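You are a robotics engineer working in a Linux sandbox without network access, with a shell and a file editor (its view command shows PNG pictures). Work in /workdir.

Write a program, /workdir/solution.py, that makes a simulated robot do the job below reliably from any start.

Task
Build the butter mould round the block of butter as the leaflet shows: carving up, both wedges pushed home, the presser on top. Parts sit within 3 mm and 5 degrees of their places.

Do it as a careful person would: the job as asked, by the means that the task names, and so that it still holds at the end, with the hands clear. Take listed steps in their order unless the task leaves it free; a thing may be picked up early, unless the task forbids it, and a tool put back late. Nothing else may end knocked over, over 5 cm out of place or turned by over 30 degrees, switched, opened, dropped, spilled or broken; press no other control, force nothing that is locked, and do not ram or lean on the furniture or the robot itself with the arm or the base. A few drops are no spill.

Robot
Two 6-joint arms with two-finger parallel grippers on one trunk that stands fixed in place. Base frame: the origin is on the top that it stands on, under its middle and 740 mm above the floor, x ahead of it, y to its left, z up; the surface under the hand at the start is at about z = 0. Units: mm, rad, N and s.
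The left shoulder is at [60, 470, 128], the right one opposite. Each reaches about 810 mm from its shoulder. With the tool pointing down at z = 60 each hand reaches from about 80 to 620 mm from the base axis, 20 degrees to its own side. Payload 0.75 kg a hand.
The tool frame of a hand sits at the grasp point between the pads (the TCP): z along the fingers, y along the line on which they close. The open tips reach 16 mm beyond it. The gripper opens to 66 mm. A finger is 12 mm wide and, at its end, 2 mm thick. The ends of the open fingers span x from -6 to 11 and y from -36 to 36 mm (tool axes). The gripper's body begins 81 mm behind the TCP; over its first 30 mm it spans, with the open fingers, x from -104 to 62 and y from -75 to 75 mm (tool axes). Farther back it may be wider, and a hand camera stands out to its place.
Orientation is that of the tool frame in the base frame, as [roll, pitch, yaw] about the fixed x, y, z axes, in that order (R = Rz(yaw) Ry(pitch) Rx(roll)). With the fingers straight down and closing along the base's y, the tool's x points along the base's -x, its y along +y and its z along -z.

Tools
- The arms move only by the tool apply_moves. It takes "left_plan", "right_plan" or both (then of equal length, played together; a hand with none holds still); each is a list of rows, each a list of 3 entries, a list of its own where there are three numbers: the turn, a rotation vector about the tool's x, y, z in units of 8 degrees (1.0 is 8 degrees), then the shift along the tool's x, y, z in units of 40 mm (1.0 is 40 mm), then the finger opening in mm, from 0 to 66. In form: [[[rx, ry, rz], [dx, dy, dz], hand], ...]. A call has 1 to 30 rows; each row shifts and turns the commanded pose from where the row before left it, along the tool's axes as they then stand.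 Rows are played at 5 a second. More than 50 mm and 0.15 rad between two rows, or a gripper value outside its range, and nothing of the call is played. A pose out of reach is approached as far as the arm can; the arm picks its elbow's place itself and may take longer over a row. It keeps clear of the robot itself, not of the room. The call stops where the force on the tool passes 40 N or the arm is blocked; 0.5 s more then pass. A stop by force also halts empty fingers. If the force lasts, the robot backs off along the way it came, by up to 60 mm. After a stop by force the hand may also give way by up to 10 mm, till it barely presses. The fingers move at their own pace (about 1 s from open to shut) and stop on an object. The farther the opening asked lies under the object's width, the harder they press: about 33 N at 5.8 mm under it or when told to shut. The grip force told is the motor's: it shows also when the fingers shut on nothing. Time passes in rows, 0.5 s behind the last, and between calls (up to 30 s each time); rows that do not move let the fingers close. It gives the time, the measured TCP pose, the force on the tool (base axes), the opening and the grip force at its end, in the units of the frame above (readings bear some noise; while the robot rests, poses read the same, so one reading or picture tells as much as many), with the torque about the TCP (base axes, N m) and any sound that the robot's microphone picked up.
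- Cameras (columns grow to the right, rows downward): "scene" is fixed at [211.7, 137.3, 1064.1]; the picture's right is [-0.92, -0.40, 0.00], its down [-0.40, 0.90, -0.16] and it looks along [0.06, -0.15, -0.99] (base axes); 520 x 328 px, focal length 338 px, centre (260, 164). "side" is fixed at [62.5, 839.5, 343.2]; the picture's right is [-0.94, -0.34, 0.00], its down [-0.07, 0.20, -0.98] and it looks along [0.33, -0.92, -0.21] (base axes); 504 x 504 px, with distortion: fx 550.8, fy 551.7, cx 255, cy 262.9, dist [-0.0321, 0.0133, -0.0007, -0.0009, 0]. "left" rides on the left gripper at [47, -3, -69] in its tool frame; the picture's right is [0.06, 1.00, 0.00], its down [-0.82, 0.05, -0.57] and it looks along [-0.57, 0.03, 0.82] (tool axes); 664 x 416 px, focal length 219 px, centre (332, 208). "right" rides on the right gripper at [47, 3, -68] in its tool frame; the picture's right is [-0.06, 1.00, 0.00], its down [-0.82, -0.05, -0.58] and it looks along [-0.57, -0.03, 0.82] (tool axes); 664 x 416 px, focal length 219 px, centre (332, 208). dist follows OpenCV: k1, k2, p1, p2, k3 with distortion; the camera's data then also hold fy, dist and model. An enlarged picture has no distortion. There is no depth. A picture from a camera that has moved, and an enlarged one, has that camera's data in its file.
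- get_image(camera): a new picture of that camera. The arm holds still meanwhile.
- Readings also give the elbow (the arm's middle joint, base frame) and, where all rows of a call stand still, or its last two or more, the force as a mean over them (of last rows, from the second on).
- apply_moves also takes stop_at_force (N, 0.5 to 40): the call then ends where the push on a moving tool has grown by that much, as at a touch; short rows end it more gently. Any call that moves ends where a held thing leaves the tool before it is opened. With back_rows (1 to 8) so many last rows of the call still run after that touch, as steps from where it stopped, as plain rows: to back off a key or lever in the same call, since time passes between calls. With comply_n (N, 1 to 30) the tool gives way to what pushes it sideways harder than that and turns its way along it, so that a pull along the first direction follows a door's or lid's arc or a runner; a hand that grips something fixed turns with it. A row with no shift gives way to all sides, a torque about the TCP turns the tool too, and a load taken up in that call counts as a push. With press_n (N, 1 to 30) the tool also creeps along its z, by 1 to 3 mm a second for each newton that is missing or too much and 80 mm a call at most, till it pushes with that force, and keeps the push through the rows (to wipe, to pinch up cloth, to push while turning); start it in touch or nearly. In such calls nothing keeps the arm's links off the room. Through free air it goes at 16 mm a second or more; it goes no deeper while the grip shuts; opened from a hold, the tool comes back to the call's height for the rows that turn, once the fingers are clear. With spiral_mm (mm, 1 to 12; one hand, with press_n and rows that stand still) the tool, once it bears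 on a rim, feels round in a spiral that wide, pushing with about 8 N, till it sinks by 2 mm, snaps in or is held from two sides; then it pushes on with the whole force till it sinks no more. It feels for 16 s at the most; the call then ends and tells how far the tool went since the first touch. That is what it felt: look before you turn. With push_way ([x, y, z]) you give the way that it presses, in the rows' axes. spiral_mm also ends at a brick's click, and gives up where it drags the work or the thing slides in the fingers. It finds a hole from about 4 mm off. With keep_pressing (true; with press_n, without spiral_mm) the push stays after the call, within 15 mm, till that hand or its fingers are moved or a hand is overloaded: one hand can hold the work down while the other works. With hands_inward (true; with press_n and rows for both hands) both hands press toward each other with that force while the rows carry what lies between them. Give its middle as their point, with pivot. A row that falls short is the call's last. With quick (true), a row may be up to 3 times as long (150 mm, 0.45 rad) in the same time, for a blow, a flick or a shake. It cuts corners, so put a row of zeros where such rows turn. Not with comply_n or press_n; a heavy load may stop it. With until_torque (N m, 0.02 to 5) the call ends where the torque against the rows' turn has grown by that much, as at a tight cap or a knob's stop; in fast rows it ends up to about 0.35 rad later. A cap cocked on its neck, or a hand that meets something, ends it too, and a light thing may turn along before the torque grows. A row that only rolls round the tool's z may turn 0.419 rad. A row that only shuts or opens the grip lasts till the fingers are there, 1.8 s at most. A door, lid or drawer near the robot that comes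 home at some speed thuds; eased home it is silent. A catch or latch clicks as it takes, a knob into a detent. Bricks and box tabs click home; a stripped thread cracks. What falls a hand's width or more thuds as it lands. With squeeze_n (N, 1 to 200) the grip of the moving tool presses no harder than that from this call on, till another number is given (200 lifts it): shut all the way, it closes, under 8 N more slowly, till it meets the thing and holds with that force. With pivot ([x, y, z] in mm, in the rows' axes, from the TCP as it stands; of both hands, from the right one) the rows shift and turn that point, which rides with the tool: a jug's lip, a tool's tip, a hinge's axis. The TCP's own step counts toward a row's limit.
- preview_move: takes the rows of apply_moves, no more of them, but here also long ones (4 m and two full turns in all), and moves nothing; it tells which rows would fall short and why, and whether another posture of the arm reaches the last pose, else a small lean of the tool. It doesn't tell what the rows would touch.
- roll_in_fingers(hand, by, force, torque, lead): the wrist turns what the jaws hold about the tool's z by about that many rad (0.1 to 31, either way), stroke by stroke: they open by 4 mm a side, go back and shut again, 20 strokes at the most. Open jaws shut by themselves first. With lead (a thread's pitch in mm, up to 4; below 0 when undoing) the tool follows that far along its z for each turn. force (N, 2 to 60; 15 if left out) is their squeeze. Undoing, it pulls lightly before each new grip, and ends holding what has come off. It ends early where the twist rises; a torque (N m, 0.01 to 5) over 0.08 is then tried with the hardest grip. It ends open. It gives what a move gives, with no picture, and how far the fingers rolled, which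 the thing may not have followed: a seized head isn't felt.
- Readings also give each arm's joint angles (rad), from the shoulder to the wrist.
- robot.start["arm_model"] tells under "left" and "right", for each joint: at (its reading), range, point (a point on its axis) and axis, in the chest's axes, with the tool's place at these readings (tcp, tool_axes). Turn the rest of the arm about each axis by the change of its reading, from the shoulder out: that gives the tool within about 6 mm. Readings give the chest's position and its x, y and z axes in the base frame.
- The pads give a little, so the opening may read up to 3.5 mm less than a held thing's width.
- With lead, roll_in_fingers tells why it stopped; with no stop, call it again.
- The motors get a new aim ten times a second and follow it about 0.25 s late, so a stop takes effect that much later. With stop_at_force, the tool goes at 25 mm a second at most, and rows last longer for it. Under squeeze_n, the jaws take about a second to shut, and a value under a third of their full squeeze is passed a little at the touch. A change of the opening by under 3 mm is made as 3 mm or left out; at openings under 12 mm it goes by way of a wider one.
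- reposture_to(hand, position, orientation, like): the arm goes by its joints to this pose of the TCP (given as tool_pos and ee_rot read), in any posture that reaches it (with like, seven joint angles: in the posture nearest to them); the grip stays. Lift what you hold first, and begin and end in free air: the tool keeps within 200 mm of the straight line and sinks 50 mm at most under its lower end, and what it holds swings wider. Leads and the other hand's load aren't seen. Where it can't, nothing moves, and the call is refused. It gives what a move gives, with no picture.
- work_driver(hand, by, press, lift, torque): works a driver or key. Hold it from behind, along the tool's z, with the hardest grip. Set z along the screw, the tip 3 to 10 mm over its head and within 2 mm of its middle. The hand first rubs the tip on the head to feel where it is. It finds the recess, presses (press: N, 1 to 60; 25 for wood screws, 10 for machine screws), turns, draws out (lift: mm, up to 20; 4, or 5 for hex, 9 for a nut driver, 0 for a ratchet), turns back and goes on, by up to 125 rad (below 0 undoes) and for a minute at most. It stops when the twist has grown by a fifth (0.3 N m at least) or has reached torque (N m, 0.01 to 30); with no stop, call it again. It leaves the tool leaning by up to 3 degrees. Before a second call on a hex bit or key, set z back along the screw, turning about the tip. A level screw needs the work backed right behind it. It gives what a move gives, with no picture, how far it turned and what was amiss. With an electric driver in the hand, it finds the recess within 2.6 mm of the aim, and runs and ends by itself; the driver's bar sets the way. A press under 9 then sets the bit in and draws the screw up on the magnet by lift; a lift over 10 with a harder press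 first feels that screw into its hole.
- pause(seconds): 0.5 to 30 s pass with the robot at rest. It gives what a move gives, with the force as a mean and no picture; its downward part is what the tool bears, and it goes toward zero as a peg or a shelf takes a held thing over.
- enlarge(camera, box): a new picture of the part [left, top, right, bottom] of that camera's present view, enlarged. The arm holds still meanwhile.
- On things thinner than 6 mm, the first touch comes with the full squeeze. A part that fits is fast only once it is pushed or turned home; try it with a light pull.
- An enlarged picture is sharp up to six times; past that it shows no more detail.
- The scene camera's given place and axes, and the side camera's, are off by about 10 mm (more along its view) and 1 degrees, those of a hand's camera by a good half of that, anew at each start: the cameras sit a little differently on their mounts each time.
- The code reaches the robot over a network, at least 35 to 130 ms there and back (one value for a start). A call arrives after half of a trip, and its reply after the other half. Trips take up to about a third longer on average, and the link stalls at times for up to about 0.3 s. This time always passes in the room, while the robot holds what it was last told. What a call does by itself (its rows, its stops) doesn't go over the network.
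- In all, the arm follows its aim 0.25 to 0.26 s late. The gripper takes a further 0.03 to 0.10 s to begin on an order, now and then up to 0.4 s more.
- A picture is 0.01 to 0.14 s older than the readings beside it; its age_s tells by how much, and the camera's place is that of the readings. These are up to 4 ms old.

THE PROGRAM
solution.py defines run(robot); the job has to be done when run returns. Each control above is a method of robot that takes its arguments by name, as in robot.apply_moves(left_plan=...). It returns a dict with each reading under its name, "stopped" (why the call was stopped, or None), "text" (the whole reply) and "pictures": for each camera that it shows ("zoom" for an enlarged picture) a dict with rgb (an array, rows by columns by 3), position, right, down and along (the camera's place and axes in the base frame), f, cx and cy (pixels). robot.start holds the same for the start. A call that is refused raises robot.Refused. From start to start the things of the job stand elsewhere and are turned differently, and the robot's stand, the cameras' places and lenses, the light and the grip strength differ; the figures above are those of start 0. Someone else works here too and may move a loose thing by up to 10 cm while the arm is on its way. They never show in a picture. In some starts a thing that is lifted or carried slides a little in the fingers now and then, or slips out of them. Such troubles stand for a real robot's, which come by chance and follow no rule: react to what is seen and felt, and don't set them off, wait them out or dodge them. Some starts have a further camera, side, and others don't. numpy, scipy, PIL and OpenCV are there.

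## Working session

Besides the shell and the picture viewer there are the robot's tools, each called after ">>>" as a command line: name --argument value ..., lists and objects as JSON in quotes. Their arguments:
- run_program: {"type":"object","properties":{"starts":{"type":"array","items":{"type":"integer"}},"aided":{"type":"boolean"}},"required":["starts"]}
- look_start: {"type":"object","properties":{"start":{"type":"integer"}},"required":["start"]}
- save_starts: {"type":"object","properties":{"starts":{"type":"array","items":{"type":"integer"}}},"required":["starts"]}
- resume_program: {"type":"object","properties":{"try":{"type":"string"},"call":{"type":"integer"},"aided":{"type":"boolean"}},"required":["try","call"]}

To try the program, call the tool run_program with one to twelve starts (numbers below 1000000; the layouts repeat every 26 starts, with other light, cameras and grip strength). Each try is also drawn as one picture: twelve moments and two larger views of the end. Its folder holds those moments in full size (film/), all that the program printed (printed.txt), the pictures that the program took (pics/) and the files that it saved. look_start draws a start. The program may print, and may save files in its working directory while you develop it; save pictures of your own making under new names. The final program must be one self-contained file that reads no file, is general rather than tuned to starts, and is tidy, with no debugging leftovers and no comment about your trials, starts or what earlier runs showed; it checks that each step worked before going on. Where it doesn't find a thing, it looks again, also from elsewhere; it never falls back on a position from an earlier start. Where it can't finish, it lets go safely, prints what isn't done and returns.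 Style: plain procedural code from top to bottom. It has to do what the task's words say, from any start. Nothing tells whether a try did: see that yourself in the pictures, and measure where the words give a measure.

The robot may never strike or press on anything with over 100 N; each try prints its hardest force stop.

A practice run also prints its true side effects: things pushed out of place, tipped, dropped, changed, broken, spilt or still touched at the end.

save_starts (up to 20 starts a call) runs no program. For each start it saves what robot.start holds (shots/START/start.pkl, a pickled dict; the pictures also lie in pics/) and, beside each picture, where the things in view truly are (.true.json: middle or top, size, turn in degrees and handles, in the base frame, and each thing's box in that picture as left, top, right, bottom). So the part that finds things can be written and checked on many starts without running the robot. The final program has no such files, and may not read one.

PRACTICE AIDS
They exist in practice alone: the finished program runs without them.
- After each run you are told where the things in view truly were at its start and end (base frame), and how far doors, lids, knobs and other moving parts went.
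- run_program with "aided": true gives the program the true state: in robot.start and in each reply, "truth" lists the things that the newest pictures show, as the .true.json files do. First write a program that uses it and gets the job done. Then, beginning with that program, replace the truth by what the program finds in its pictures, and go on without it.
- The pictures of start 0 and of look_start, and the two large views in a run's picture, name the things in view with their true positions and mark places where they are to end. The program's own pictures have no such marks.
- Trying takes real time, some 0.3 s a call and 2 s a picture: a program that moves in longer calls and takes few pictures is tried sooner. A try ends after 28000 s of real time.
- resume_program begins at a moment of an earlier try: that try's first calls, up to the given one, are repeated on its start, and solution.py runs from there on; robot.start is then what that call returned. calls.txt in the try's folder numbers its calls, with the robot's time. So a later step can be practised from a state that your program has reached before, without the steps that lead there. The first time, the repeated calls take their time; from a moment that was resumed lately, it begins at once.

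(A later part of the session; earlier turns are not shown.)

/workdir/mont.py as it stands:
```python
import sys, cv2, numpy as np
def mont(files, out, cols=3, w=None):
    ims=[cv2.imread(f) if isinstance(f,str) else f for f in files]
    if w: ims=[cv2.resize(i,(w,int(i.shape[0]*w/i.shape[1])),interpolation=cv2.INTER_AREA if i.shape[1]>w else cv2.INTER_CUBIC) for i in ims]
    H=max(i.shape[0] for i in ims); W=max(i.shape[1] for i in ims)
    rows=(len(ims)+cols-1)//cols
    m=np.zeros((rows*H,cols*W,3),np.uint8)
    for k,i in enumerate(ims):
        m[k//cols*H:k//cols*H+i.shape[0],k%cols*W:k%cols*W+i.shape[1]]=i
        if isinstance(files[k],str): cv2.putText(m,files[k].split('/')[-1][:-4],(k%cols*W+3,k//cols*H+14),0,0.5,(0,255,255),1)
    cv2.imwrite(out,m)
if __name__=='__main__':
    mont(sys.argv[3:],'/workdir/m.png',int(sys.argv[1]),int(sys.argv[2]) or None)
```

>>> run_program --starts '[208,209,210,211,212,213,214,215,217,218,219,220]' --aided true

```text
start 208: the program ran to its end; ended at 1191 s after 801 calls; force stops 0; side effects: none; picture: runs/040_start208/film.png
truly, at the start (base frame, mm): butter mould bed middle [389.0, -16.0, 32.0], turned -59.0 degrees; carved wheat plate middle [198.0, 61.0, 8.0], turned -96.0 degrees; block of cold butter middle [175.0, 280.0, 28.0], turned -65.0 degrees; grooved side board middle [407.0, 301.0, 61.0], turned -89.0 degrees; grooved side board middle [459.0, 302.0, 61.0], turned -89.0 degrees; end board middle [432.0, -210.0, 48.0], turned -4.0 degrees; end board middle [484.0, -214.0, 48.0], turned -4.0 degrees; wedge middle [285.0, -218.0, 57.0], turned -55.0 degrees; tie bar middle [201.0, -389.0, 8.0], turned 84.0 degrees; wedge middle [321.0, -269.0, 57.0], turned -55.0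 degrees; tie bar middle [123.0, -236.0, 8.0], turned 18.0 degrees; presser middle [225.0, -98.0, 30.0], turned 84.0 degrees; wedge block middle [303.0, -243.0, 18.0], turned -55.0 degrees; short drying block middle [458.0, -212.0, 12.0], turned -94.0 degrees; butter slab middle [208.0, 283.0, 3.0], turned -91.0 degrees; long drying block middle [433.0, 302.0, 12.0], turned -89.0 degrees
truly, at the end (base frame, mm): butter mould bed middle [392.0, -18.0, 32.0], turned -60.0 degrees; carved wheat plate middle [391.0, -17.0, 26.0], turned -60.0 degrees; block of cold butter middle [391.0, -18.0, 55.0], turned -59.0 degrees; grooved side board middle [360.0, -36.0, 65.0], turned 121.0 degrees; grooved side board middle [422.0, 0.0, 65.0], turned -60.0 degrees; end board middle [425.0, -74.0, 58.0], turned -59.0 degrees; end board middle [359.0, 38.0, 58.0], turned -59.0 degrees; wedge middle [433.0, 7.0, 67.0], turned 120.0 degrees; tie bar middle [432.0, -87.0, 105.0], turned -59.0 degrees; wedge middle [350.0, -42.0, 67.0], turned 121.0 degrees; tie bar middle [351.0, 51.0, 105.0], turned 121.0 degrees; presser middle [391.0, -19.0, 107.0], turned -59.0 degrees; butter slab middle [208.0, 283.0, 3.0], turned -91.0 degrees; wedge block middle [301.0, -245.0, 18.0], turned -55.0 degrees; long drying block middle [430.0, 302.0, 12.0], turned -89.0 degrees
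c333   STOP 333 stopped in row 8 (right hand): the held thing left the tool; the commanded pose is now the measured one | t: 458.6 left
c333 Trouble: the end board slipped out of the right hand
c686   STOP 686 stopped in row 7 (right hand): the held thing left the tool; the commanded pose is now the measured one | t: 1009.1 lef
c686 Trouble: the presser slipped out of the right hand
c801 Done: the mould is built.
real 1391 s, cpu 146 s seated 11 looks 107

start 209: the program ran to its end; ended at 1648 s after 979 calls; force stops 0; side effects: none; picture: runs/040_start209/film.png
truly, at the start (base frame, mm): butter mould bed middle [364.0, 99.0, 32.0], turned 127.0 degrees; carved wheat plate middle [205.0, 294.0, 8.0], turned -8.0 degrees; block of cold butter middle [216.0, 529.0, 28.0], turned -80.0 degrees; grooved side board middle [384.0, 419.0, 61.0], turned -110.0 degrees; grooved side board middle [433.0, 401.0, 61.0], turned -110.0 degrees; end board middle [333.0, -139.0, 48.0], turned 5.0 degrees; end board middle [385.0, -135.0, 48.0], turned 5.0 degrees; wedge middle [476.0, -253.0, 57.0], turned -100.0 degrees; tie bar middle [212.0, -306.0, 8.0], turned 33.0 degrees; wedge middle [465.0, -314.0, 57.0], turned -100.0 degrees; tie bar middle [136.0, -64.0, 8.0], turned 154.0 degrees; presser middle [128.0, 171.0, 30.0], turned -101.0 degrees; short drying block middle [359.0, -137.0, 12.0], turned -85.0 degrees; wedge block middle [470.0, -284.0, 18.0], turned -100.0 degrees; long drying block middle [409.0, 410.0, 12.0], turned -110.0 degrees; leaflet middle [610.0, 28.0, 133.0], turned -87.0 degrees
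truly, at the end (base frame, mm): butter mould bed middle [366.0, 100.0, 32.0], turned 127.0 degrees; carved wheat plate middle [366.0, 100.0, 26.0], turned -53.0 degrees; block of cold butter middle [366.0, 101.0, 55.0], turned 127.0 degrees; grooved side board middle [394.0, 121.0, 65.0], turned -53.0 degrees; grooved side board middle [337.0, 78.0, 65.0], turned 127.0 degrees; end board middle [327.0, 151.0, 58.0], turned 127.0 degrees; end board middle [405.0, 48.0, 58.0], turned -53.0 degrees; wedge middle [403.0, 129.0, 67.0], turned -53.0 degrees; tie bar middle [414.0, 36.0, 105.0], turned -52.0 degrees; wedge middle [327.0, 71.0, 67.0], turned -53.0 degrees; tie bar middle [317.0, 165.0, 105.0], turned 127.0 degrees; presser middle [365.0, 99.0, 107.0], turned 127.0 degrees; butter slab middle [217.0, 459.0, 3.0], turned -92.0 degrees; long drying block middle [406.0, 411.0, 12.0], turned -111.0 degrees; wedge block middle [470.0, -286.0, 18.0], turned -101.0 degrees
c101 Trouble: the left hand cannot reach that far
c131   STOP 131 stopped in row 1 (right hand): the held thing left the tool; the commanded pose is now the measured one | t: 204.2 left
c131 Trouble: the butter slipped out of the right hand
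c427 Trouble: the butter is not where it was
c979 Done: the mould is built.
real 2154 s, cpu 460 s seated 11 looks 108

start 210: the program ran to its end; ended at 887 s after 559 calls; force stops 0; side effects: none; picture: runs/040_start210/film.png
truly, at the start (base frame, mm): butter mould bed middle [316.0, -48.0, 32.0], turned -88.0 degrees; carved wheat plate middle [126.0, 22.0, 8.0], turned -72.0 degrees; block of cold butter middle [249.0, 391.0, 28.0], turned 46.0 degrees; grooved side board middle [380.0, 234.0, 61.0], turned -93.0 degrees; grooved side board middle [432.0, 231.0, 61.0], turned -93.0 degrees; end board middle [325.0, -252.0, 48.0], turned -9.0 degrees; end board middle [377.0, -260.0, 48.0], turned -9.0 degrees; wedge middle [363.0, -420.0, 57.0], turned -106.0 degrees; tie bar middle [456.0, -358.0, 8.0], turned -28.0 degrees; wedge middle [346.0, -479.0, 57.0], turned -106.0 degrees; tie bar middle [182.0, -379.0, 8.0], turned -178.0 degrees; presser middle [171.0, -216.0, 30.0], turned -95.0 degrees; short drying block middle [351.0, -256.0, 12.0], turned -99.0 degrees; leaflet middle [579.0, -34.0, 133.0], turned -92.0 degrees; long drying block middle [406.0, 232.0, 12.0], turned -93.0 degrees; wedge block middle [354.0, -450.0, 18.0], turned -106.0 degrees
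truly, at the end (base frame, mm): butter mould bed middle [317.0, -48.0, 32.0], turned -88.0 degrees; carved wheat plate middle [317.0, -49.0, 26.0], turned 92.0 degrees; block of cold butter middle [317.0, -48.0, 55.0], turned 92.0 degrees; grooved side board middle [281.0, -50.0, 65.0], turned 92.0 degrees; grooved side board middle [353.0, -47.0, 65.0], turned -88.0 degrees; end board middle [314.0, 17.0, 58.0], turned -88.0 degrees; end board middle [320.0, -114.0, 58.0], turned 92.0 degrees; wedge middle [269.0, -50.0, 67.0], turned 92.0 degrees; tie bar middle [314.0, 32.0, 105.0], turned -88.0 degrees; wedge middle [365.0, -46.0, 67.0], turned -88.0 degrees; tie bar middle [319.0, -130.0, 105.0], turned 92.0 degrees; presser middle [316.0, -49.0, 107.0], turned 93.0 degrees; wedge block middle [352.0, -449.0, 18.0], turned -106.0 degrees; butter slab middle [268.0, 354.0, 3.0], turned -82.0 degrees; short drying block middle [348.0, -255.0, 12.0], turned -99.0 degrees; long drying block middle [405.0, 233.0, 12.0], turned -93.0 degrees
c559 Done: the mould is built.
real 1036 s, cpu 101 s seated 11 looks 91

start 211: the program ran to its end; ended at 948 s after 597 calls; force stops 0; side effects: none; picture: runs/040_start211/film.png
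truly, at the start (base frame, mm): butter mould bed middle [394.0, -76.0, 32.0], turned 172.0 degrees; carved wheat plate middle [143.0, -14.0, 8.0], turned 118.0 degrees; block of cold butter middle [182.0, 284.0, 28.0], turned -130.0 degrees; grooved side board middle [416.0, 227.0, 61.0], turned -63.0 degrees; grooved side board middle [463.0, 251.0, 61.0], turned -63.0 degrees; end board middle [328.0, -229.0, 48.0], turned -18.0 degrees; end board middle [378.0, -245.0, 48.0], turned -18.0 degrees; wedge middle [479.0, -391.0, 57.0], turned -105.0 degrees; tie bar middle [192.0, -206.0, 8.0], turned 150.0 degrees; wedge middle [463.0, -451.0, 57.0], turned -105.0 degrees; tie bar middle [189.0, -341.0, 8.0], turned -83.0 degrees; presser middle [336.0, -455.0, 30.0], turned 168.0 degrees; short drying block middle [353.0, -237.0, 12.0], turned -108.0 degrees; wedge block middle [471.0, -421.0, 18.0], turned -105.0 degrees; long drying block middle [440.0, 239.0, 12.0], turned -63.0 degrees; leaflet middle [654.0, -31.0, 133.0], turned -93.0 degrees
truly, at the end (base frame, mm): butter mould bed middle [394.0, -77.0, 32.0], turned 172.0 degrees; carved wheat plate middle [394.0, -76.0, 26.0], turned 172.0 degrees; block of cold butter middle [396.0, -79.0, 55.0], turned 172.0 degrees; grooved side board middle [389.0, -112.0, 65.0], turned 172.0 degrees; grooved side board middle [399.0, -41.0, 65.0], turned -8.0 degrees; end board middle [459.0, -86.0, 58.0], turned -9.0 degrees; end board middle [330.0, -67.0, 58.0], turned 172.0 degrees; wedge middle [386.0, -124.0, 67.0], turned 172.0 degrees; tie bar middle [314.0, -65.0, 105.0], turned 171.0 degrees; wedge middle [401.0, -29.0, 67.0], turned 172.0 degrees; tie bar middle [474.0, -88.0, 105.0], turned 172.0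 degrees; presser middle [394.0, -77.0, 107.0], turned 172.0 degrees; butter slab middle [211.0, 287.0, 3.0], turned -108.0 degrees; wedge block middle [469.0, -421.0, 18.0], turned -106.0 degrees; short drying block middle [351.0, -239.0, 12.0], turned -108.0 degrees
c597 Done: the mould is built.
real 1129 s, cpu 115 s seated 11 looks 95

start 212: the program ran to its end; ended at 906 s after 594 calls; force stops 0; side effects: none; picture: runs/040_start212/film.png
truly, at the start (base frame, mm): butter mould bed middle [220.0, -32.0, 32.0], turned -172.0 degrees; carved wheat plate middle [224.0, 122.0, 8.0], turned 175.0 degrees; block of cold butter middle [252.0, 345.0, 28.0], turned -174.0 degrees; grooved side board middle [389.0, 289.0, 61.0], turned -101.0 degrees; grooved side board middle [440.0, 279.0, 61.0], turned -101.0 degrees; end board middle [284.0, -243.0, 48.0], turned 3.0 degrees; end board middle [336.0, -240.0, 48.0], turned 3.0 degrees; wedge middle [443.0, -268.0, 57.0], turned -62.0 degrees; tie bar middle [348.0, -400.0, 8.0], turned 172.0 degrees; wedge middle [472.0, -322.0, 57.0], turned -62.0 degrees; tie bar middle [226.0, -372.0, 8.0], turned 57.0 degrees; presser middle [446.0, -91.0, 30.0], turned 40.0 degrees; short drying block middle [310.0, -241.0, 12.0], turned -87.0 degrees; wedge block middle [458.0, -295.0, 18.0], turned -62.0 degrees; long drying block middle [415.0, 284.0, 12.0], turned -101.0 degrees; butter slab middle [283.0, 326.0, 3.0], turned -84.0 degrees
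truly, at the end (base frame, mm): butter mould bed middle [220.0, -32.0, 32.0], turned -172.0 degrees; carved wheat plate middle [221.0, -32.0, 26.0], turned -172.0 degrees; block of cold butter middle [221.0, -31.0, 55.0], turned 8.0 degrees; grooved side board middle [225.0, -67.0, 65.0], turned -172.0 degrees; grooved side board middle [216.0, 4.0, 65.0], turned 8.0 degrees; end board middle [285.0, -22.0, 58.0], turned 8.0 degrees; end board middle [156.0, -41.0, 58.0], turned 8.0 degrees; wedge middle [213.0, 16.0, 67.0], turned -172.0 degrees; tie bar middle [141.0, -43.0, 105.0], turned 8.0 degrees; wedge middle [227.0, -79.0, 67.0], turned -172.0 degrees; tie bar middle [301.0, -20.0, 105.0], turned 8.0 degrees; presser middle [220.0, -33.0, 107.0], turned 8.0 degrees; butter slab middle [283.0, 326.0, 3.0], turned -84.0 degrees; short drying block middle [308.0, -242.0, 12.0], turned -87.0 degrees; long drying block middle [413.0, 285.0, 12.0], turned -101.0 degrees; wedge block middle [457.0, -295.0, 18.0], turned -62.0 degrees
c594 Done: the mould is built.
real 1118 s, cpu 140 s seated 11 looks 100

start 213: the program ran to its end; ended at 955 s after 588 calls; force stops 0; side effects: none; picture: runs/040_start213/film.png
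truly, at the start (base frame, mm): butter mould bed middle [257.0, 56.0, 32.0], turned -78.0 degrees; carved wheat plate middle [240.0, 285.0, 8.0], turned 49.0 degrees; block of cold butter middle [226.0, 490.0, 28.0], turned -132.0 degrees; grooved side board middle [409.0, 255.0, 61.0], turned -79.0 degrees; grooved side board middle [460.0, 264.0, 61.0], turned -79.0 degrees; end board middle [378.0, -137.0, 48.0], turned 10.0 degrees; end board middle [429.0, -128.0, 48.0], turned 10.0 degrees; wedge middle [401.0, -235.0, 57.0], turned -88.0 degrees; tie bar middle [573.0, -169.0, 8.0], turned -88.0 degrees; wedge middle [403.0, -297.0, 57.0], turned -88.0 degrees; tie bar middle [149.0, -132.0, 8.0], turned -17.0 degrees; presser middle [283.0, -308.0, 30.0], turned 97.0 degrees; long drying block middle [434.0, 259.0, 12.0], turned -79.0 degrees; wedge block middle [402.0, -266.0, 18.0], turned -88.0 degrees; leaflet middle [615.0, 161.0, 133.0], turned -90.0 degrees; short drying block middle [403.0, -132.0, 12.0], turned -80.0 degrees
truly, at the end (base frame, mm): butter mould bed middle [257.0, 56.0, 32.0], turned -78.0 degrees; carved wheat plate middle [257.0, 57.0, 26.0], turned 102.0 degrees; block of cold butter middle [256.0, 57.0, 55.0], turned 101.0 degrees; grooved side board middle [292.0, 64.0, 65.0], turned -78.0 degrees; grooved side board middle [222.0, 50.0, 65.0], turned 102.0 degrees; end board middle [244.0, 120.0, 58.0], turned 102.0 degrees; end board middle [270.0, -7.0, 58.0], turned -78.0 degrees; wedge middle [304.0, 66.0, 67.0], turned 102.0 degrees; tie bar middle [273.0, -21.0, 105.0], turned -78.0 degrees; wedge middle [210.0, 48.0, 67.0], turned 102.0 degrees; tie bar middle [241.0, 135.0, 105.0], turned 102.0 degrees; presser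 middle [257.0, 57.0, 107.0], turned -78.0 degrees; butter slab middle [271.0, 470.0, 3.0], turned -100.0 degrees; wedge block middle [401.0, -266.0, 18.0], turned -89.0 degrees; long drying block middle [433.0, 260.0, 12.0], turned -80.0 degrees
c588 Done: the mould is built.
real 1195 s, cpu 155 s seated 11 looks 92

start 214: the program ran to its end; ended at 928 s after 582 calls; force stops 0; side effects: none; picture: runs/040_start214/film.png
truly, at the start (base frame, mm): butter mould bed middle [169.0, -33.0, 32.0], turned -99.0 degrees; carved wheat plate middle [247.0, 159.0, 8.0], turned -91.0 degrees; block of cold butter middle [238.0, 418.0, 26.0], turned -165.0 degrees; grooved side board middle [443.0, 288.0, 61.0], turned -85.0 degrees; grooved side board middle [495.0, 293.0, 61.0], turned -85.0 degrees; end board middle [354.0, -181.0, 48.0], turned 22.0 degrees; end board middle [402.0, -161.0, 48.0], turned 22.0 degrees; wedge middle [365.0, -327.0, 57.0], turned -102.0 degrees; tie bar middle [429.0, -492.0, 8.0], turned 48.0 degrees; wedge middle [352.0, -387.0, 57.0], turned -102.0 degrees; tie bar middle [324.0, -502.0, 8.0], turned 39.0 degrees; presser middle [229.0, -271.0, 30.0], turned 66.0 degrees; short drying block middle [378.0, -171.0, 12.0], turned -68.0 degrees; wedge block middle [358.0, -357.0, 18.0], turned -102.0 degrees; long drying block middle [469.0, 291.0, 12.0], turned -85.0 degrees; leaflet middle [651.0, -36.0, 133.0], turned -89.0 degrees
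truly, at the end (base frame, mm): butter mould bed middle [169.0, -34.0, 32.0], turned -99.0 degrees; carved wheat plate middle [170.0, -35.0, 26.0], turned 80.0 degrees; block of cold butter middle [168.0, -34.0, 55.0], turned -100.0 degrees; grooved side board middle [205.0, -40.0, 65.0], turned -100.0 degrees; grooved side board middle [134.0, -28.0, 65.0], turned 81.0 degrees; end board middle [180.0, 30.0, 58.0], turned 81.0 degrees; end board middle [159.0, -99.0, 58.0], turned 81.0 degrees; wedge middle [122.0, -26.0, 67.0], turned -99.0 degrees; tie bar middle [182.0, 46.0, 105.0], turned -99.0 degrees; wedge middle [217.0, -42.0, 67.0], turned 80.0 degrees; tie bar middle [156.0, -113.0, 105.0], turned -99.0 degrees; presser middle [169.0, -34.0, 107.0], turned 80.0 degrees; butter slab middle [313.0, 377.0, 3.0], turned -93.0 degrees; wedge block middle [356.0, -358.0, 18.0], turned -103.0 degrees; long drying block middle [467.0, 291.0, 12.0], turned -85.0 degrees
c582 Done: the mould is built.
real 1096 s, cpu 102 s seated 11 looks 93

start 215: the program ran to its end; ended at 862 s after 595 calls; force stops 0; side effects: none; picture: runs/040_start215/film.png
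truly, at the start (base frame, mm): butter mould bed middle [365.0, -117.0, 32.0], turned 142.0 degrees; carved wheat plate middle [135.0, 73.0, 8.0], turned 28.0 degrees; block of cold butter middle [188.0, 318.0, 28.0], turned 58.0 degrees; grooved side board middle [376.0, 234.0, 61.0], turned -107.0 degrees; grooved side board middle [426.0, 219.0, 61.0], turned -107.0 degrees; end board middle [426.0, -329.0, 48.0], turned 15.0 degrees; end board middle [476.0, -316.0, 48.0], turned 15.0 degrees; wedge middle [420.0, -436.0, 57.0], turned -75.0 degrees; tie bar middle [185.0, -267.0, 8.0], turned 140.0 degrees; wedge middle [435.0, -496.0, 57.0], turned -75.0 degrees; tie bar middle [494.0, -596.0, 8.0], turned 108.0 degrees; presser middle [216.0, -537.0, 30.0], turned 47.0 degrees; wedge block middle [427.0, -466.0, 18.0], turned -75.0 degrees; short drying block middle [451.0, -323.0, 12.0], turned -75.0 degrees; long drying block middle [401.0, 226.0, 12.0], turned -107.0 degrees; leaflet middle [640.0, -26.0, 133.0], turned -95.0 degrees
truly, at the end (base frame, mm): butter mould bed middle [366.0, -117.0, 32.0], turned 142.0 degrees; carved wheat plate middle [367.0, -117.0, 26.0], turned -38.0 degrees; block of cold butter middle [365.0, -117.0, 55.0], turned -38.0 degrees; grooved side board middle [344.0, -145.0, 65.0], turned 142.0 degrees; grooved side board middle [387.0, -88.0, 65.0], turned -38.0 degrees; end board middle [314.0, -77.0, 58.0], turned -38.0 degrees; end board middle [417.0, -156.0, 58.0], turned 142.0 degrees; wedge middle [337.0, -155.0, 67.0], turned -38.0 degrees; tie bar middle [302.0, -67.0, 105.0], turned 142.0 degrees; wedge middle [395.0, -79.0, 67.0], turned -38.0 degrees; tie bar middle [430.0, -166.0, 105.0], turned 142.0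 degrees; presser middle [365.0, -117.0, 107.0], turned 142.0 degrees; butter slab middle [232.0, 302.0, 3.0], turned -113.0 degrees; wedge block middle [424.0, -466.0, 18.0], turned -75.0 degrees; short drying block middle [447.0, -324.0, 12.0], turned -75.0 degrees; long drying block middle [401.0, 226.0, 12.0], turned -107.0 degrees
c531 Trouble: the presser is not where it was
c595 Done: the mould is built.
real 1023 s, cpu 99 s seated 11 looks 92

start 217: the program ran to its end; ended at 1039 s after 688 calls; force stops 0; side effects: none; picture: runs/040_start217/film.png
truly, at the start (base frame, mm): butter mould bed middle [387.0, -50.0, 32.0], turned -1.0 degrees; carved wheat plate middle [150.0, 98.0, 8.0], turned -144.0 degrees; block of cold butter middle [208.0, 402.0, 26.0], turned 101.0 degrees; grooved side board middle [415.0, 191.0, 61.0], turned -98.0 degrees; grooved side board middle [466.0, 184.0, 61.0], turned -98.0 degrees; end board middle [497.0, -188.0, 48.0], turned -26.0 degrees; end board middle [544.0, -210.0, 48.0], turned -26.0 degrees; wedge middle [436.0, -326.0, 57.0], turned -91.0 degrees; tie bar middle [102.0, -298.0, 8.0], turned 88.0 degrees; wedge middle [435.0, -388.0, 57.0], turned -91.0 degrees; tie bar middle [258.0, -204.0, 8.0], turned 154.0 degrees; presser middle [348.0, -205.0, 30.0], turned -78.0 degrees; wedge block middle [436.0, -357.0, 18.0], turned -91.0 degrees; long drying block middle [440.0, 188.0, 12.0], turned -98.0 degrees; leaflet middle [616.0, 107.0, 133.0], turned -91.0 degrees; short drying block middle [521.0, -199.0, 12.0], turned -116.0 degrees
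truly, at the end (base frame, mm): butter mould bed middle [397.0, -36.0, 32.0], turned -7.0 degrees; carved wheat plate middle [397.0, -36.0, 26.0], turned 173.0 degrees; block of cold butter middle [397.0, -36.0, 55.0], turned -7.0 degrees; grooved side board middle [392.0, -71.0, 65.0], turned 173.0 degrees; grooved side board middle [401.0, 0.0, 65.0], turned -7.0 degrees; end board middle [462.0, -44.0, 58.0], turned -7.0 degrees; end board middle [332.0, -27.0, 58.0], turned -7.0 degrees; wedge middle [404.0, 12.0, 67.0], turned -7.0 degrees; tie bar middle [317.0, -25.0, 105.0], turned -7.0 degrees; wedge middle [392.0, -84.0, 67.0], turned 173.0 degrees; tie bar middle [477.0, -46.0, 105.0], turned 173.0 degrees; presser middle [397.0, -35.0, 107.0], turned -7.0 degrees; butter slab middle [167.0, 309.0, 3.0], turned -96.0 degrees; wedge block middle [434.0, -358.0, 18.0], turned -91.0 degrees
c153 Trouble: the plate does not go into its place
c688 Done: the mould is built.
real 1300 s, cpu 133 s seated 11 looks 106

start 218: the program ran to its end; ended at 1080 s after 716 calls; force stops 0; side effects: none; picture: runs/040_start218/film.png
truly, at the start (base frame, mm): butter mould bed middle [269.0, 44.0, 32.0], turned -7.0 degrees; carved wheat plate middle [263.0, 202.0, 8.0], turned -21.0 degrees; block of cold butter middle [237.0, 425.0, 28.0], turned -87.0 degrees; grooved side board middle [427.0, 263.0, 61.0], turned -83.0 degrees; grooved side board middle [478.0, 269.0, 61.0], turned -83.0 degrees; end board middle [441.0, -111.0, 48.0], turned -23.0 degrees; end board middle [489.0, -131.0, 48.0], turned -23.0 degrees; wedge middle [341.0, -217.0, 57.0], turned -93.0 degrees; tie bar middle [103.0, -186.0, 8.0], turned -67.0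 degrees; wedge middle [338.0, -279.0, 57.0], turned -93.0 degrees; tie bar middle [191.0, -335.0, 8.0], turned -92.0 degrees; presser middle [231.0, -86.0, 30.0], turned 9.0 degrees; wedge block middle [339.0, -248.0, 18.0], turned -93.0 degrees; short drying block middle [465.0, -121.0, 12.0], turned -113.0 degrees; long drying block middle [452.0, 266.0, 12.0], turned -83.0 degrees; butter slab middle [271.0, 417.0, 3.0], turned -68.0 degrees
truly, at the end (base frame, mm): butter mould bed middle [269.0, 45.0, 32.0], turned -7.0 degrees; carved wheat plate middle [268.0, 45.0, 26.0], turned -7.0 degrees; block of cold butter middle [269.0, 46.0, 55.0], turned 174.0 degrees; grooved side board middle [264.0, 9.0, 65.0], turned 173.0 degrees; grooved side board middle [272.0, 80.0, 65.0], turned -7.0 degrees; end board middle [203.0, 52.0, 58.0], turned -7.0 degrees; end board middle [333.0, 37.0, 58.0], turned -7.0 degrees; wedge middle [275.0, 92.0, 67.0], turned 173.0 degrees; tie bar middle [348.0, 35.0, 105.0], turned 173.0 degrees; wedge middle [262.0, -3.0, 67.0], turned -7.0 degrees; tie bar middle [189.0, 55.0, 105.0], turned 173.0 degrees; presser middle [269.0, 44.0, 107.0], turned -7.0 degrees; butter slab middle [271.0, 417.0, 3.0], turned -68.0 degrees; wedge block middle [337.0, -250.0, 18.0], turned -93.0 degrees; long drying block middle [452.0, 266.0, 12.0], turned -83.0 degrees
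c286   STOP 286 stopped in row 6 (right hand): the held thing left the tool; the commanded pose is now the measured one | t: 410.8 left
c286 Trouble: the end board slipped out of the right hand
c510 Trouble: the wedge does not sit right
c716 Done: the mould is built.
real 1295 s, cpu 161 s seated 11 looks 104

start 219: the program ran to its end; ended at 1062 s after 688 calls; force stops 0; side effects: none; picture: runs/040_start219/film.png
truly, at the start (base frame, mm): butter mould bed middle [294.0, 84.0, 32.0], turned 56.0 degrees; carved wheat plate middle [281.0, 315.0, 8.0], turned -147.0 degrees; block of cold butter middle [231.0, 438.0, 28.0], turned 175.0 degrees; grooved side board middle [397.0, 393.0, 61.0], turned -95.0 degrees; grooved side board middle [449.0, 388.0, 61.0], turned -95.0 degrees; end board middle [327.0, -107.0, 48.0], turned -28.0 degrees; end board middle [373.0, -132.0, 48.0], turned -28.0 degrees; wedge middle [303.0, -286.0, 57.0], turned -73.0 degrees; tie bar middle [200.0, -412.0, 8.0], turned 154.0 degrees; wedge middle [322.0, -345.0, 57.0], turned -73.0 degrees; tie bar middle [395.0, -325.0, 8.0], turned 11.0 degrees; presser middle [113.0, -233.0, 30.0], turned 118.0 degrees; wedge block middle [313.0, -315.0, 18.0], turned -73.0 degrees; long drying block middle [423.0, 390.0, 12.0], turned -95.0 degrees; leaflet middle [632.0, 44.0, 133.0], turned -99.0 degrees; butter slab middle [261.0, 478.0, 3.0], turned -63.0 degrees
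truly, at the end (base frame, mm): butter mould bed middle [292.0, 89.0, 32.0], turned 58.0 degrees; carved wheat plate middle [292.0, 89.0, 26.0], turned -122.0 degrees; block of cold butter middle [292.0, 89.0, 55.0], turned -122.0 degrees; grooved side board middle [262.0, 107.0, 65.0], turned 58.0 degrees; grooved side board middle [323.0, 70.0, 65.0], turned -122.0 degrees; end board middle [327.0, 144.0, 58.0], turned 58.0 degrees; end board middle [258.0, 34.0, 58.0], turned 58.0 degrees; wedge middle [333.0, 63.0, 67.0], turned -122.0 degrees; tie bar middle [249.0, 20.0, 105.0], turned 58.0 degrees; wedge middle [251.0, 114.0, 67.0], turned -122.0 degrees; tie bar middle [334.0, 156.0, 105.0], turned -122.0 degrees; presser middle [291.0, 89.0, 107.0], turned 58.0 degrees; butter slab middle [261.0, 478.0, 3.0], turned -63.0 degrees; wedge block middle [311.0, -316.0, 18.0], turned -73.0 degrees; long drying block middle [422.0, 390.0, 12.0], turned -95.0 degrees
c304 Trouble: the left hand met something
c688 Done: the mould is built.
real 1346 s, cpu 171 s seated 11 looks 100

start 220: the program ran to its end; ended at 962 s after 650 calls; force stops 0; side effects: none; picture: runs/040_start220/film.png
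truly, at the start (base frame, mm): butter mould bed middle [392.0, 65.0, 32.0], turned 158.0 degrees; carved wheat plate middle [163.0, 267.0, 8.0], turned -145.0 degrees; block of cold butter middle [251.0, 543.0, 27.0], turned 106.0 degrees; grooved side board middle [428.0, 356.0, 61.0], turned -89.0 degrees; grooved side board middle [480.0, 357.0, 61.0], turned -89.0 degrees; end board middle [425.0, -125.0, 48.0], turned -7.0 degrees; end board middle [476.0, -131.0, 48.0], turned -7.0 degrees; wedge middle [484.0, -250.0, 57.0], turned -56.0 degrees; tie bar middle [183.0, 5.0, 8.0], turned -159.0 degrees; wedge middle [519.0, -302.0, 57.0], turned -56.0 degrees; tie bar middle [104.0, -233.0, 8.0], turned -19.0 degrees; presser middle [290.0, -136.0, 30.0], turned -150.0 degrees; short drying block middle [451.0, -128.0, 12.0], turned -97.0 degrees; wedge block middle [501.0, -276.0, 18.0], turned -56.0 degrees; long drying block middle [454.0, 357.0, 12.0], turned -89.0 degrees; leaflet middle [653.0, 86.0, 133.0], turned -92.0 degrees
truly, at the end (base frame, mm): butter mould bed middle [393.0, 65.0, 32.0], turned 158.0 degrees; carved wheat plate middle [393.0, 65.0, 26.0], turned 158.0 degrees; block of cold butter middle [392.0, 66.0, 55.0], turned 158.0 degrees; grooved side board middle [379.0, 32.0, 65.0], turned 158.0 degrees; grooved side board middle [406.0, 98.0, 65.0], turned -22.0 degrees; end board middle [332.0, 89.0, 58.0], turned -22.0 degrees; end board middle [453.0, 41.0, 58.0], turned -22.0 degrees; wedge middle [410.0, 110.0, 67.0], turned 158.0 degrees; tie bar middle [318.0, 95.0, 105.0], turned 158.0 degrees; wedge middle [376.0, 20.0, 67.0], turned -22.0 degrees; tie bar middle [468.0, 35.0, 105.0], turned 158.0 degrees; presser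 middle [393.0, 66.0, 107.0], turned 158.0 degrees; butter slab middle [291.0, 453.0, 3.0], turned -87.0 degrees; long drying block middle [452.0, 357.0, 12.0], turned -88.0 degrees
c36 Trouble: the plate is not where it was
c559   STOP 559 stopped in row 6 (left hand): the held thing left the tool; the commanded pose is now the measured one | t: 822.7 left_
c559 Trouble: the presser slipped out of the left hand
c650 Done: the mould is built.
real 1124 s, cpu 131 s seated 11 looks 98
```

```bash
cd /workdir && cp -r src bak/src_040 && awk '/PLAN.*butter/{c=1} /PLAN.*side board/{c++} c>=1&&c<4' runs/040_start211/log.txt | cut -c1-200 | head -50; ls runs/040_start211 | grep -v "^d[0-9]"; ls runs/040_start211/pics | head -8; ls runs/040_start211/pics | wc -l
```

```text
PLAN c73 butter left 1.9 at[ 0.  0. 33.] z[-0.6  0.  -0.8] x[-0.8  0.   0.6] 15s
  look008 c78  0.93 v0.93 l[-0.9 -0.1 -0.8|-0.0 -0.2 -0.1] go
  look009 c80  0.92 v0.92 go 0.5-1
  look010 c82  0.92 v0.92 go 0.8+0
  look011 c92  0.93 v0.92,0.94 l[-0.0 0.8 -2.5|-0.6 0.3 -0.2] r[0.4 0.4 1.5|0.1 0.3 -0.4] g[0.3 -0.0 -0.3|-0.1 -1.1 -0.1] go 0.9-1 4.2-2
  look012 c100  0.92 v0.94,0.92 go 2.1+5 1.4+1 1.2-3 0.9-3 1.3-1 0.8-1
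      misfit 0.6 1.3 [0.0 -0.4 -0.6|-0.0 -0.6 0.1]
  look013 c103  0.91 v0.93,0.92 go 0.2+3
      misfit 0.3 2.7 [-0.1 0.2 2.2|0.2 -0.5 -0.1]
      misfit 2.4 3.1 [2.2 -0.6 1.9|-0.1 -1.2 -0.2]
  look014 c112  0.90 v0.91,0.92 go 2.5-3 1.7-1 1.1+1 1.4-0 3.3-1 1.6+0 1.6-0
      misfit 1.7 0.7 [0.3 -1.4 0.2|0.2 -0.5 0.2]
  look015 c115  0.90 v0.91,0.91 go 1.1+0
      misfit 1.1 1.4 [0.3 -0.8 0.9|0.3 -0.4 0.2]
  look016 c119  0.91 v0.93,0.92 go 2.2+4 1.0+4
      misfit 0.6 2.2 [-0.3 0.4 1.9|0.3 -0.2 -0.1]
  look017 c124  0.92 v0.93,0.90 go 3.1+7
      misfit 1.7 0.3 [-1.2 -0.4 -0.0|-0.2 -0.2 -0.5]
PLAN c124 side board 1 right 4.0 at[22.  0. 76.] z[-0.5 -0.  -0.9] x[ 0.9  0.  -0.5] FROM at[-22.  -0.  72.] z[ 0.3 -0.  -0.9] x[0.9 0.  0.3] [200.0 0.0 110.0|-0.0 -0.0 -90.0] 47s
  look018 c129  0.94 v0.96 l[-2.0 0.4 2.4|-0.1 0.2 -0.1] go
  look019 c131  0.96 v0.96 go 1.3-1
  look020 c134  0.95 v0.96 go 1.7-1 1.2-1
  look021 c143  0.88 v0.89 r[0.4 -0.0 -0.6|0.2 -0.0 -0.1] g[-0.6 0.1 -0.2|0.1 0.9 0.1] go 1.2+1 3.7-4
  look022 c145  0.77 v0.81 go 1.2-1
  look023 c147  0.72 v0.78 go 0.9-0
  look024 c159  0.89 v0.91,0.91 r[-0.3 0.7 -0.4|-0.2 -0.2 -0.1] l[-0.4 0.3 -0.4|0.3 0.0 -0.1] g[0.6 -0.0 -0.2|0.1 0.2 -0.0] go 0.6+0 2.1+1
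  look025 c163  0.89 v0.90,0.93 go 2.6+0 0.2-0
      misfit 0.7 2.0 [-0.3 0.6 -1.5|-0.0 -0.3 -0.1]
  look026 c183  0.89 v0.88,0.92 go 1.0-0 0.5-0 1.2-0 1.2-0 2.1-1 2.5-2 1.5-2 2.0-1 1.9-1 2.0-4 1.5-2 1.1-2 2.0-2 1.4-1 1.4-2 0.9-1 1.9+1 1.6+0
      misfit 1.6 2.6 [1.6 0.2 1.4|-0.7 -0.7 -0.0]
  look027 c187  0.90 v0.91,0.93 go 2.0+2 0.7+0
      misfit 1.3 0.8 [-1.3 0.2 0.5|-0.3 -0.2 0.1]
  look028 c192  0.93 v0.89,0.90 go 1.9+2 1.2-0 1.1+3
      misfit 0.8 0.2 [-0.5 -0.5 -0.1|-0.3 0.0 0.1]
  look029 c197  0.94 v0.95,0.92 go 3.7-0
      misfit 0.6 0.1 [-0.6 -0.1 -0.1|0.1 -0.0 0.1]
PLAN c197 side board 2 left 2.0 at[ 0. -0. 76.] z[ 0.6 -0.  -0.8] x[0.8 0.  0.6] 4s
  look030 c202  0.96 v0.97 l[-0.8 0.1 1.1|0.0 0.2 -0.0] go
  look031 c205  0.96 v0.97 go 2.5-2 0.7-1
  look032 c207  0.97 v0.98 go 0.8+0
  look033 c218  0.88 v0.94,0.92 l[0.5 0.6 -1.1|-0.1 0.2 0.1] r[0.2 0.2 0.6|0.0 0.3 -0.2] g[-0.1 0.0 0.9|0.1 0.2 -0.1] go 0.8+1 2.4-3
  look034 c222  0.90 v0.91,0.91 go 1.5-2 1.2+0
      misfit 1.7 0.3 [0.5 -1.0 0.0|-0.2 -0.2 -0.4]
  look035 c225  0.88 v0.91,0.92 go 1.2+1
      misfit 1.5 1.5 [0.6 1.2 1.1|0.1 -0.2 -0.1]
    WIGGLE [ 0.4 -0.8  1.9]
  look036 c246  0.93 v0.89,0.95 go 2.1+3 1.0+1 2.0+4 5.3-1 0.5-1 3.9+5 2.3+4 1.7+3 0.5+1 1.0+2 1.7+3 2.7+1 2.1-1 2.9+4 1.3+1 1.1+4 1.0+3 0.7-0
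      misfit 0.7 0.8 [-0.7 -0.2 0.1|0.5 0.4 0.1]
  look037 c250  0.94 v0.90,0.95 go 0.7-1 1.4+3
      misfit 0.6 0.3 [0.5 0.1 0.2|1.0 0.0 0.1]
calls.txt
film
film.png
log.txt
looks.pkl
pics
printed.txt
solution.py
state028.pkl
state073.pkl
state124.pkl
state197.pkl
state255.pkl
state307.pkl
state347.pkl
state404.pkl
state455.pkl
state497.pkl
state542.pkl
000_left.json
000_left.png
000_right.json
000_right.png
000_scene.json
000_scene.png
000_side.json
000_side.png
360
```

```bash
cd /workdir && awk '/PLAN.*butter/{exit} {print}' runs/040_start217/log.txt | cut -c1-230 | head -90
```

```text
SEARCH scene camera 10 missing []
PLAN c28 plate right 2.5 at[42.  0.  8.] z[-0. -0. -1.] x[ 1. -0. -0.] 2s
  look000 c32  0.64 v0.64 / 0.96 v0.96 r[-2.6 -0.7 -0.9|0.1 0.0 -0.0] go
  look001 c36  0.52 v0.52 / 0.58 v0.58 / 0.59 v0.59 go 4.0+0 3.3+0 0.3+1
  look002 c41  0.55 v0.55 / 0.55 v0.55 / 0.76 v0.76 go 3.9+1 1.7+0 1.7+0 0.7+0
  look003 c53  0.63 v0.76,0.91 / 0.91 v0.93,0.94 r[3.2 -1.2 -1.4|0.1 -0.2 -0.5] l[1.8 4.2 -4.4|-0.4 -0.2 0.2] g[6.6 -0.1 -0.3|0.1 -0.0 -0.7] go 3.3+1 1.8+1 2.3+1 1.1+2 3.1-2
  look004 c61  0.96 v0.96,0.94 go 2.8-1 0.8-1 1.0-2 1.3+1 2.0+2 1.2+1
      misfit 3.9 0.7 [2.4 -1.7 0.4|-0.4 0.2 0.9]
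  look005 c69  0.97 v0.96,0.94 go 4.1-1 1.3-2 1.2+0 1.2+1 1.2+2 0.8-0
      misfit 1.5 0.8 [1.4 0.1 -0.7|0.0 0.1 -0.2]
  look006 c76  0.96 v0.96,0.94 go 1.6-1 1.8+1 1.1+2 2.0+3 0.6-1
      misfit 0.9 1.5 [0.7 0.4 -1.1|0.3 -0.2 -0.0]
    WIGGLE [-1.9 -0.3 18.8]
  look007 c82  0.93 v0.95,0.90 go 1.1+5 1.6+12 3.5+12
      misfit 3.0 10.0 [0.9 -1.3 9.0|-0.7 0.6 1.2]
      misfit 3.7 9.7 [2.6 1.5 9.5|-0.0 0.2 0.7]
  look008 c89  0.96 v0.97,0.93 go 3.9-2 3.7-4 0.7-1 3.2+2 0.4+1
      misfit 0.7 2.8 [-0.0 0.6 2.2|0.3 0.4 0.1]
  look009 c93  0.93 v0.97,0.88 go 3.1-1 0.6-1
      misfit 1.5 2.3 [1.3 0.3 -1.9|0.3 -0.2 0.2]
  look010 c101  0.96 v0.97,0.93 go 1.5-1 2.3-0 1.6-0 1.3-0 1.3-1 0.9-1
      misfit 1.1 0.7 [-1.0 0.2 -0.4|0.3 0.2 -0.1]
    WIGGLE [-0.4  0.6 13.5]
  look011 c109  0.93 v0.95,0.88 go 3.0+5 2.0+5 0.5+5 0.8+12 3.9+11
      misfit 3.7 9.0 [3.4 -0.3 8.2|-0.0 0.8 0.4]
      misfit 5.7 10.8 [5.1 2.4 10.4|0.6 -0.0 0.0]
  look012 c115  0.94 v0.96,0.89 go 3.6-1 4.8-1 1.4-1 0.8-1
      misfit 1.4 1.4 [1.2 0.3 -1.0|0.5 -0.2 0.2]
  look013 c120  0.92 v0.96,0.89 go 2.0-0 2.4-1 0.5-1
      misfit 0.8 0.5 [-0.6 0.5 -0.3|0.2 0.0 0.0]
    WIGGLE [ 2.4  4.8 10.8]
  look014 c125  0.88 v0.97,0.87 go 1.7+6 2.3+9
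      misfit 1.4 10.2 [-0.5 -0.5 9.5|0.1 0.6 0.7]
      misfit 3.0 12.9 [1.0 1.9 12.4|0.8 0.2 0.8]
  look015 c133  0.94 v0.95,0.89 go 2.9-0 2.1+0 2.4+1 1.5+0 1.2-1 0.5-1
      misfit 0.9 0.3 [-0.2 -0.7 0.1|0.1 -0.2 0.2]
    WIGGLE [3.4 5.3 5.7]
  look016 c139  0.94 v0.95,0.88 go 3.2+5 2.7+6 3.3+8
      misfit 3.2 10.1 [-0.8 -1.1 9.7|-0.3 0.2 1.7]
      misfit 4.1 14.6 [-0.6 1.9 14.2|0.7 0.1 1.8]
  look017 c147  0.92 v0.95,0.87 go 3.1+2 2.0+1 1.0+0 0.8-0 1.5-0 0.4-0
      misfit 0.4 0.8 [-0.2 -0.1 -0.2|0.3 -0.5 0.2]
    WIGGLE [3.1 4.  9.4]
  look018 c152  0.93 v0.94,0.85 go 2.1+5 4.0+7
      misfit 4.7 8.9 [4.2 -0.5 8.2|-0.2 0.6 0.6]
Trouble: the plate does not go into its place
SEARCH scene camera 2 missing [] ('bed', '[392.7 -38.6 0.0|0.0 -0.0 173.1]') ('slab', '[160.3 302.5 -0.0|0.0 -0.0 -95.8]')
PLAN c167 none for ['plate'] 8s
PLAN c179 plate right 1.7 at[30. -0.  8.] z[-0.2  0.  -1. ] x[-1.   0.   0.2] 11s
  look019 c183  0.96 v0.96 r[0.2 0.3 0.4|-0.0 -0.0 -0.0] go 2.4+0 0.7-1 0.2-2 0.7-1 0.7+0 0.9-1 0.7-1 0.6+3 2.3-2
  look020 c185  0.97 v0.97 go 0.7-0
  look021 c188  0.97 v0.97 go 2.0+0 1.0+0
  look022 c198  0.94 v0.96,0.93 r[-2.3 1.0 -0.8|-0.2 -0.3 -0.4] l[0.3 0.8 -1.0|0.3 -0.0 0.2] g[0.4 -0.1 -0.2|-0.0 0.4 -0.3] go 0.3-0 4.1-3
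  look023 c201  0.95 v0.96,0.89 go 0.5-1
      misfit 1.2 1.2 [0.2 -1.0 -1.0|0.2 0.1 0.1]
  look024 c205  0.97 v0.94,0.92 go 1.0-2 1.2+3
      misfit 0.9 0.2 [-0.5 -0.4 -0.0|0.2 0.0 -0.2]
  look025 c210  0.96 v0.95,0.90 go 2.1-3
      misfit 0.9 0.2 [-0.5 -0.4 -0.1|0.2 0.0 -0.2]
```

```bash
cd /workdir && R=runs/040_start217; python3 mont.py 2 900 $R/d000.jpg $R/d001.jpg $R/d002.jpg $R/d003.jpg && cp m.png m1.png && python3 mont.py 1 1800 $R/d006.jpg $R/d007.jpg $R/d014.jpg
```

```text
(no output)
```

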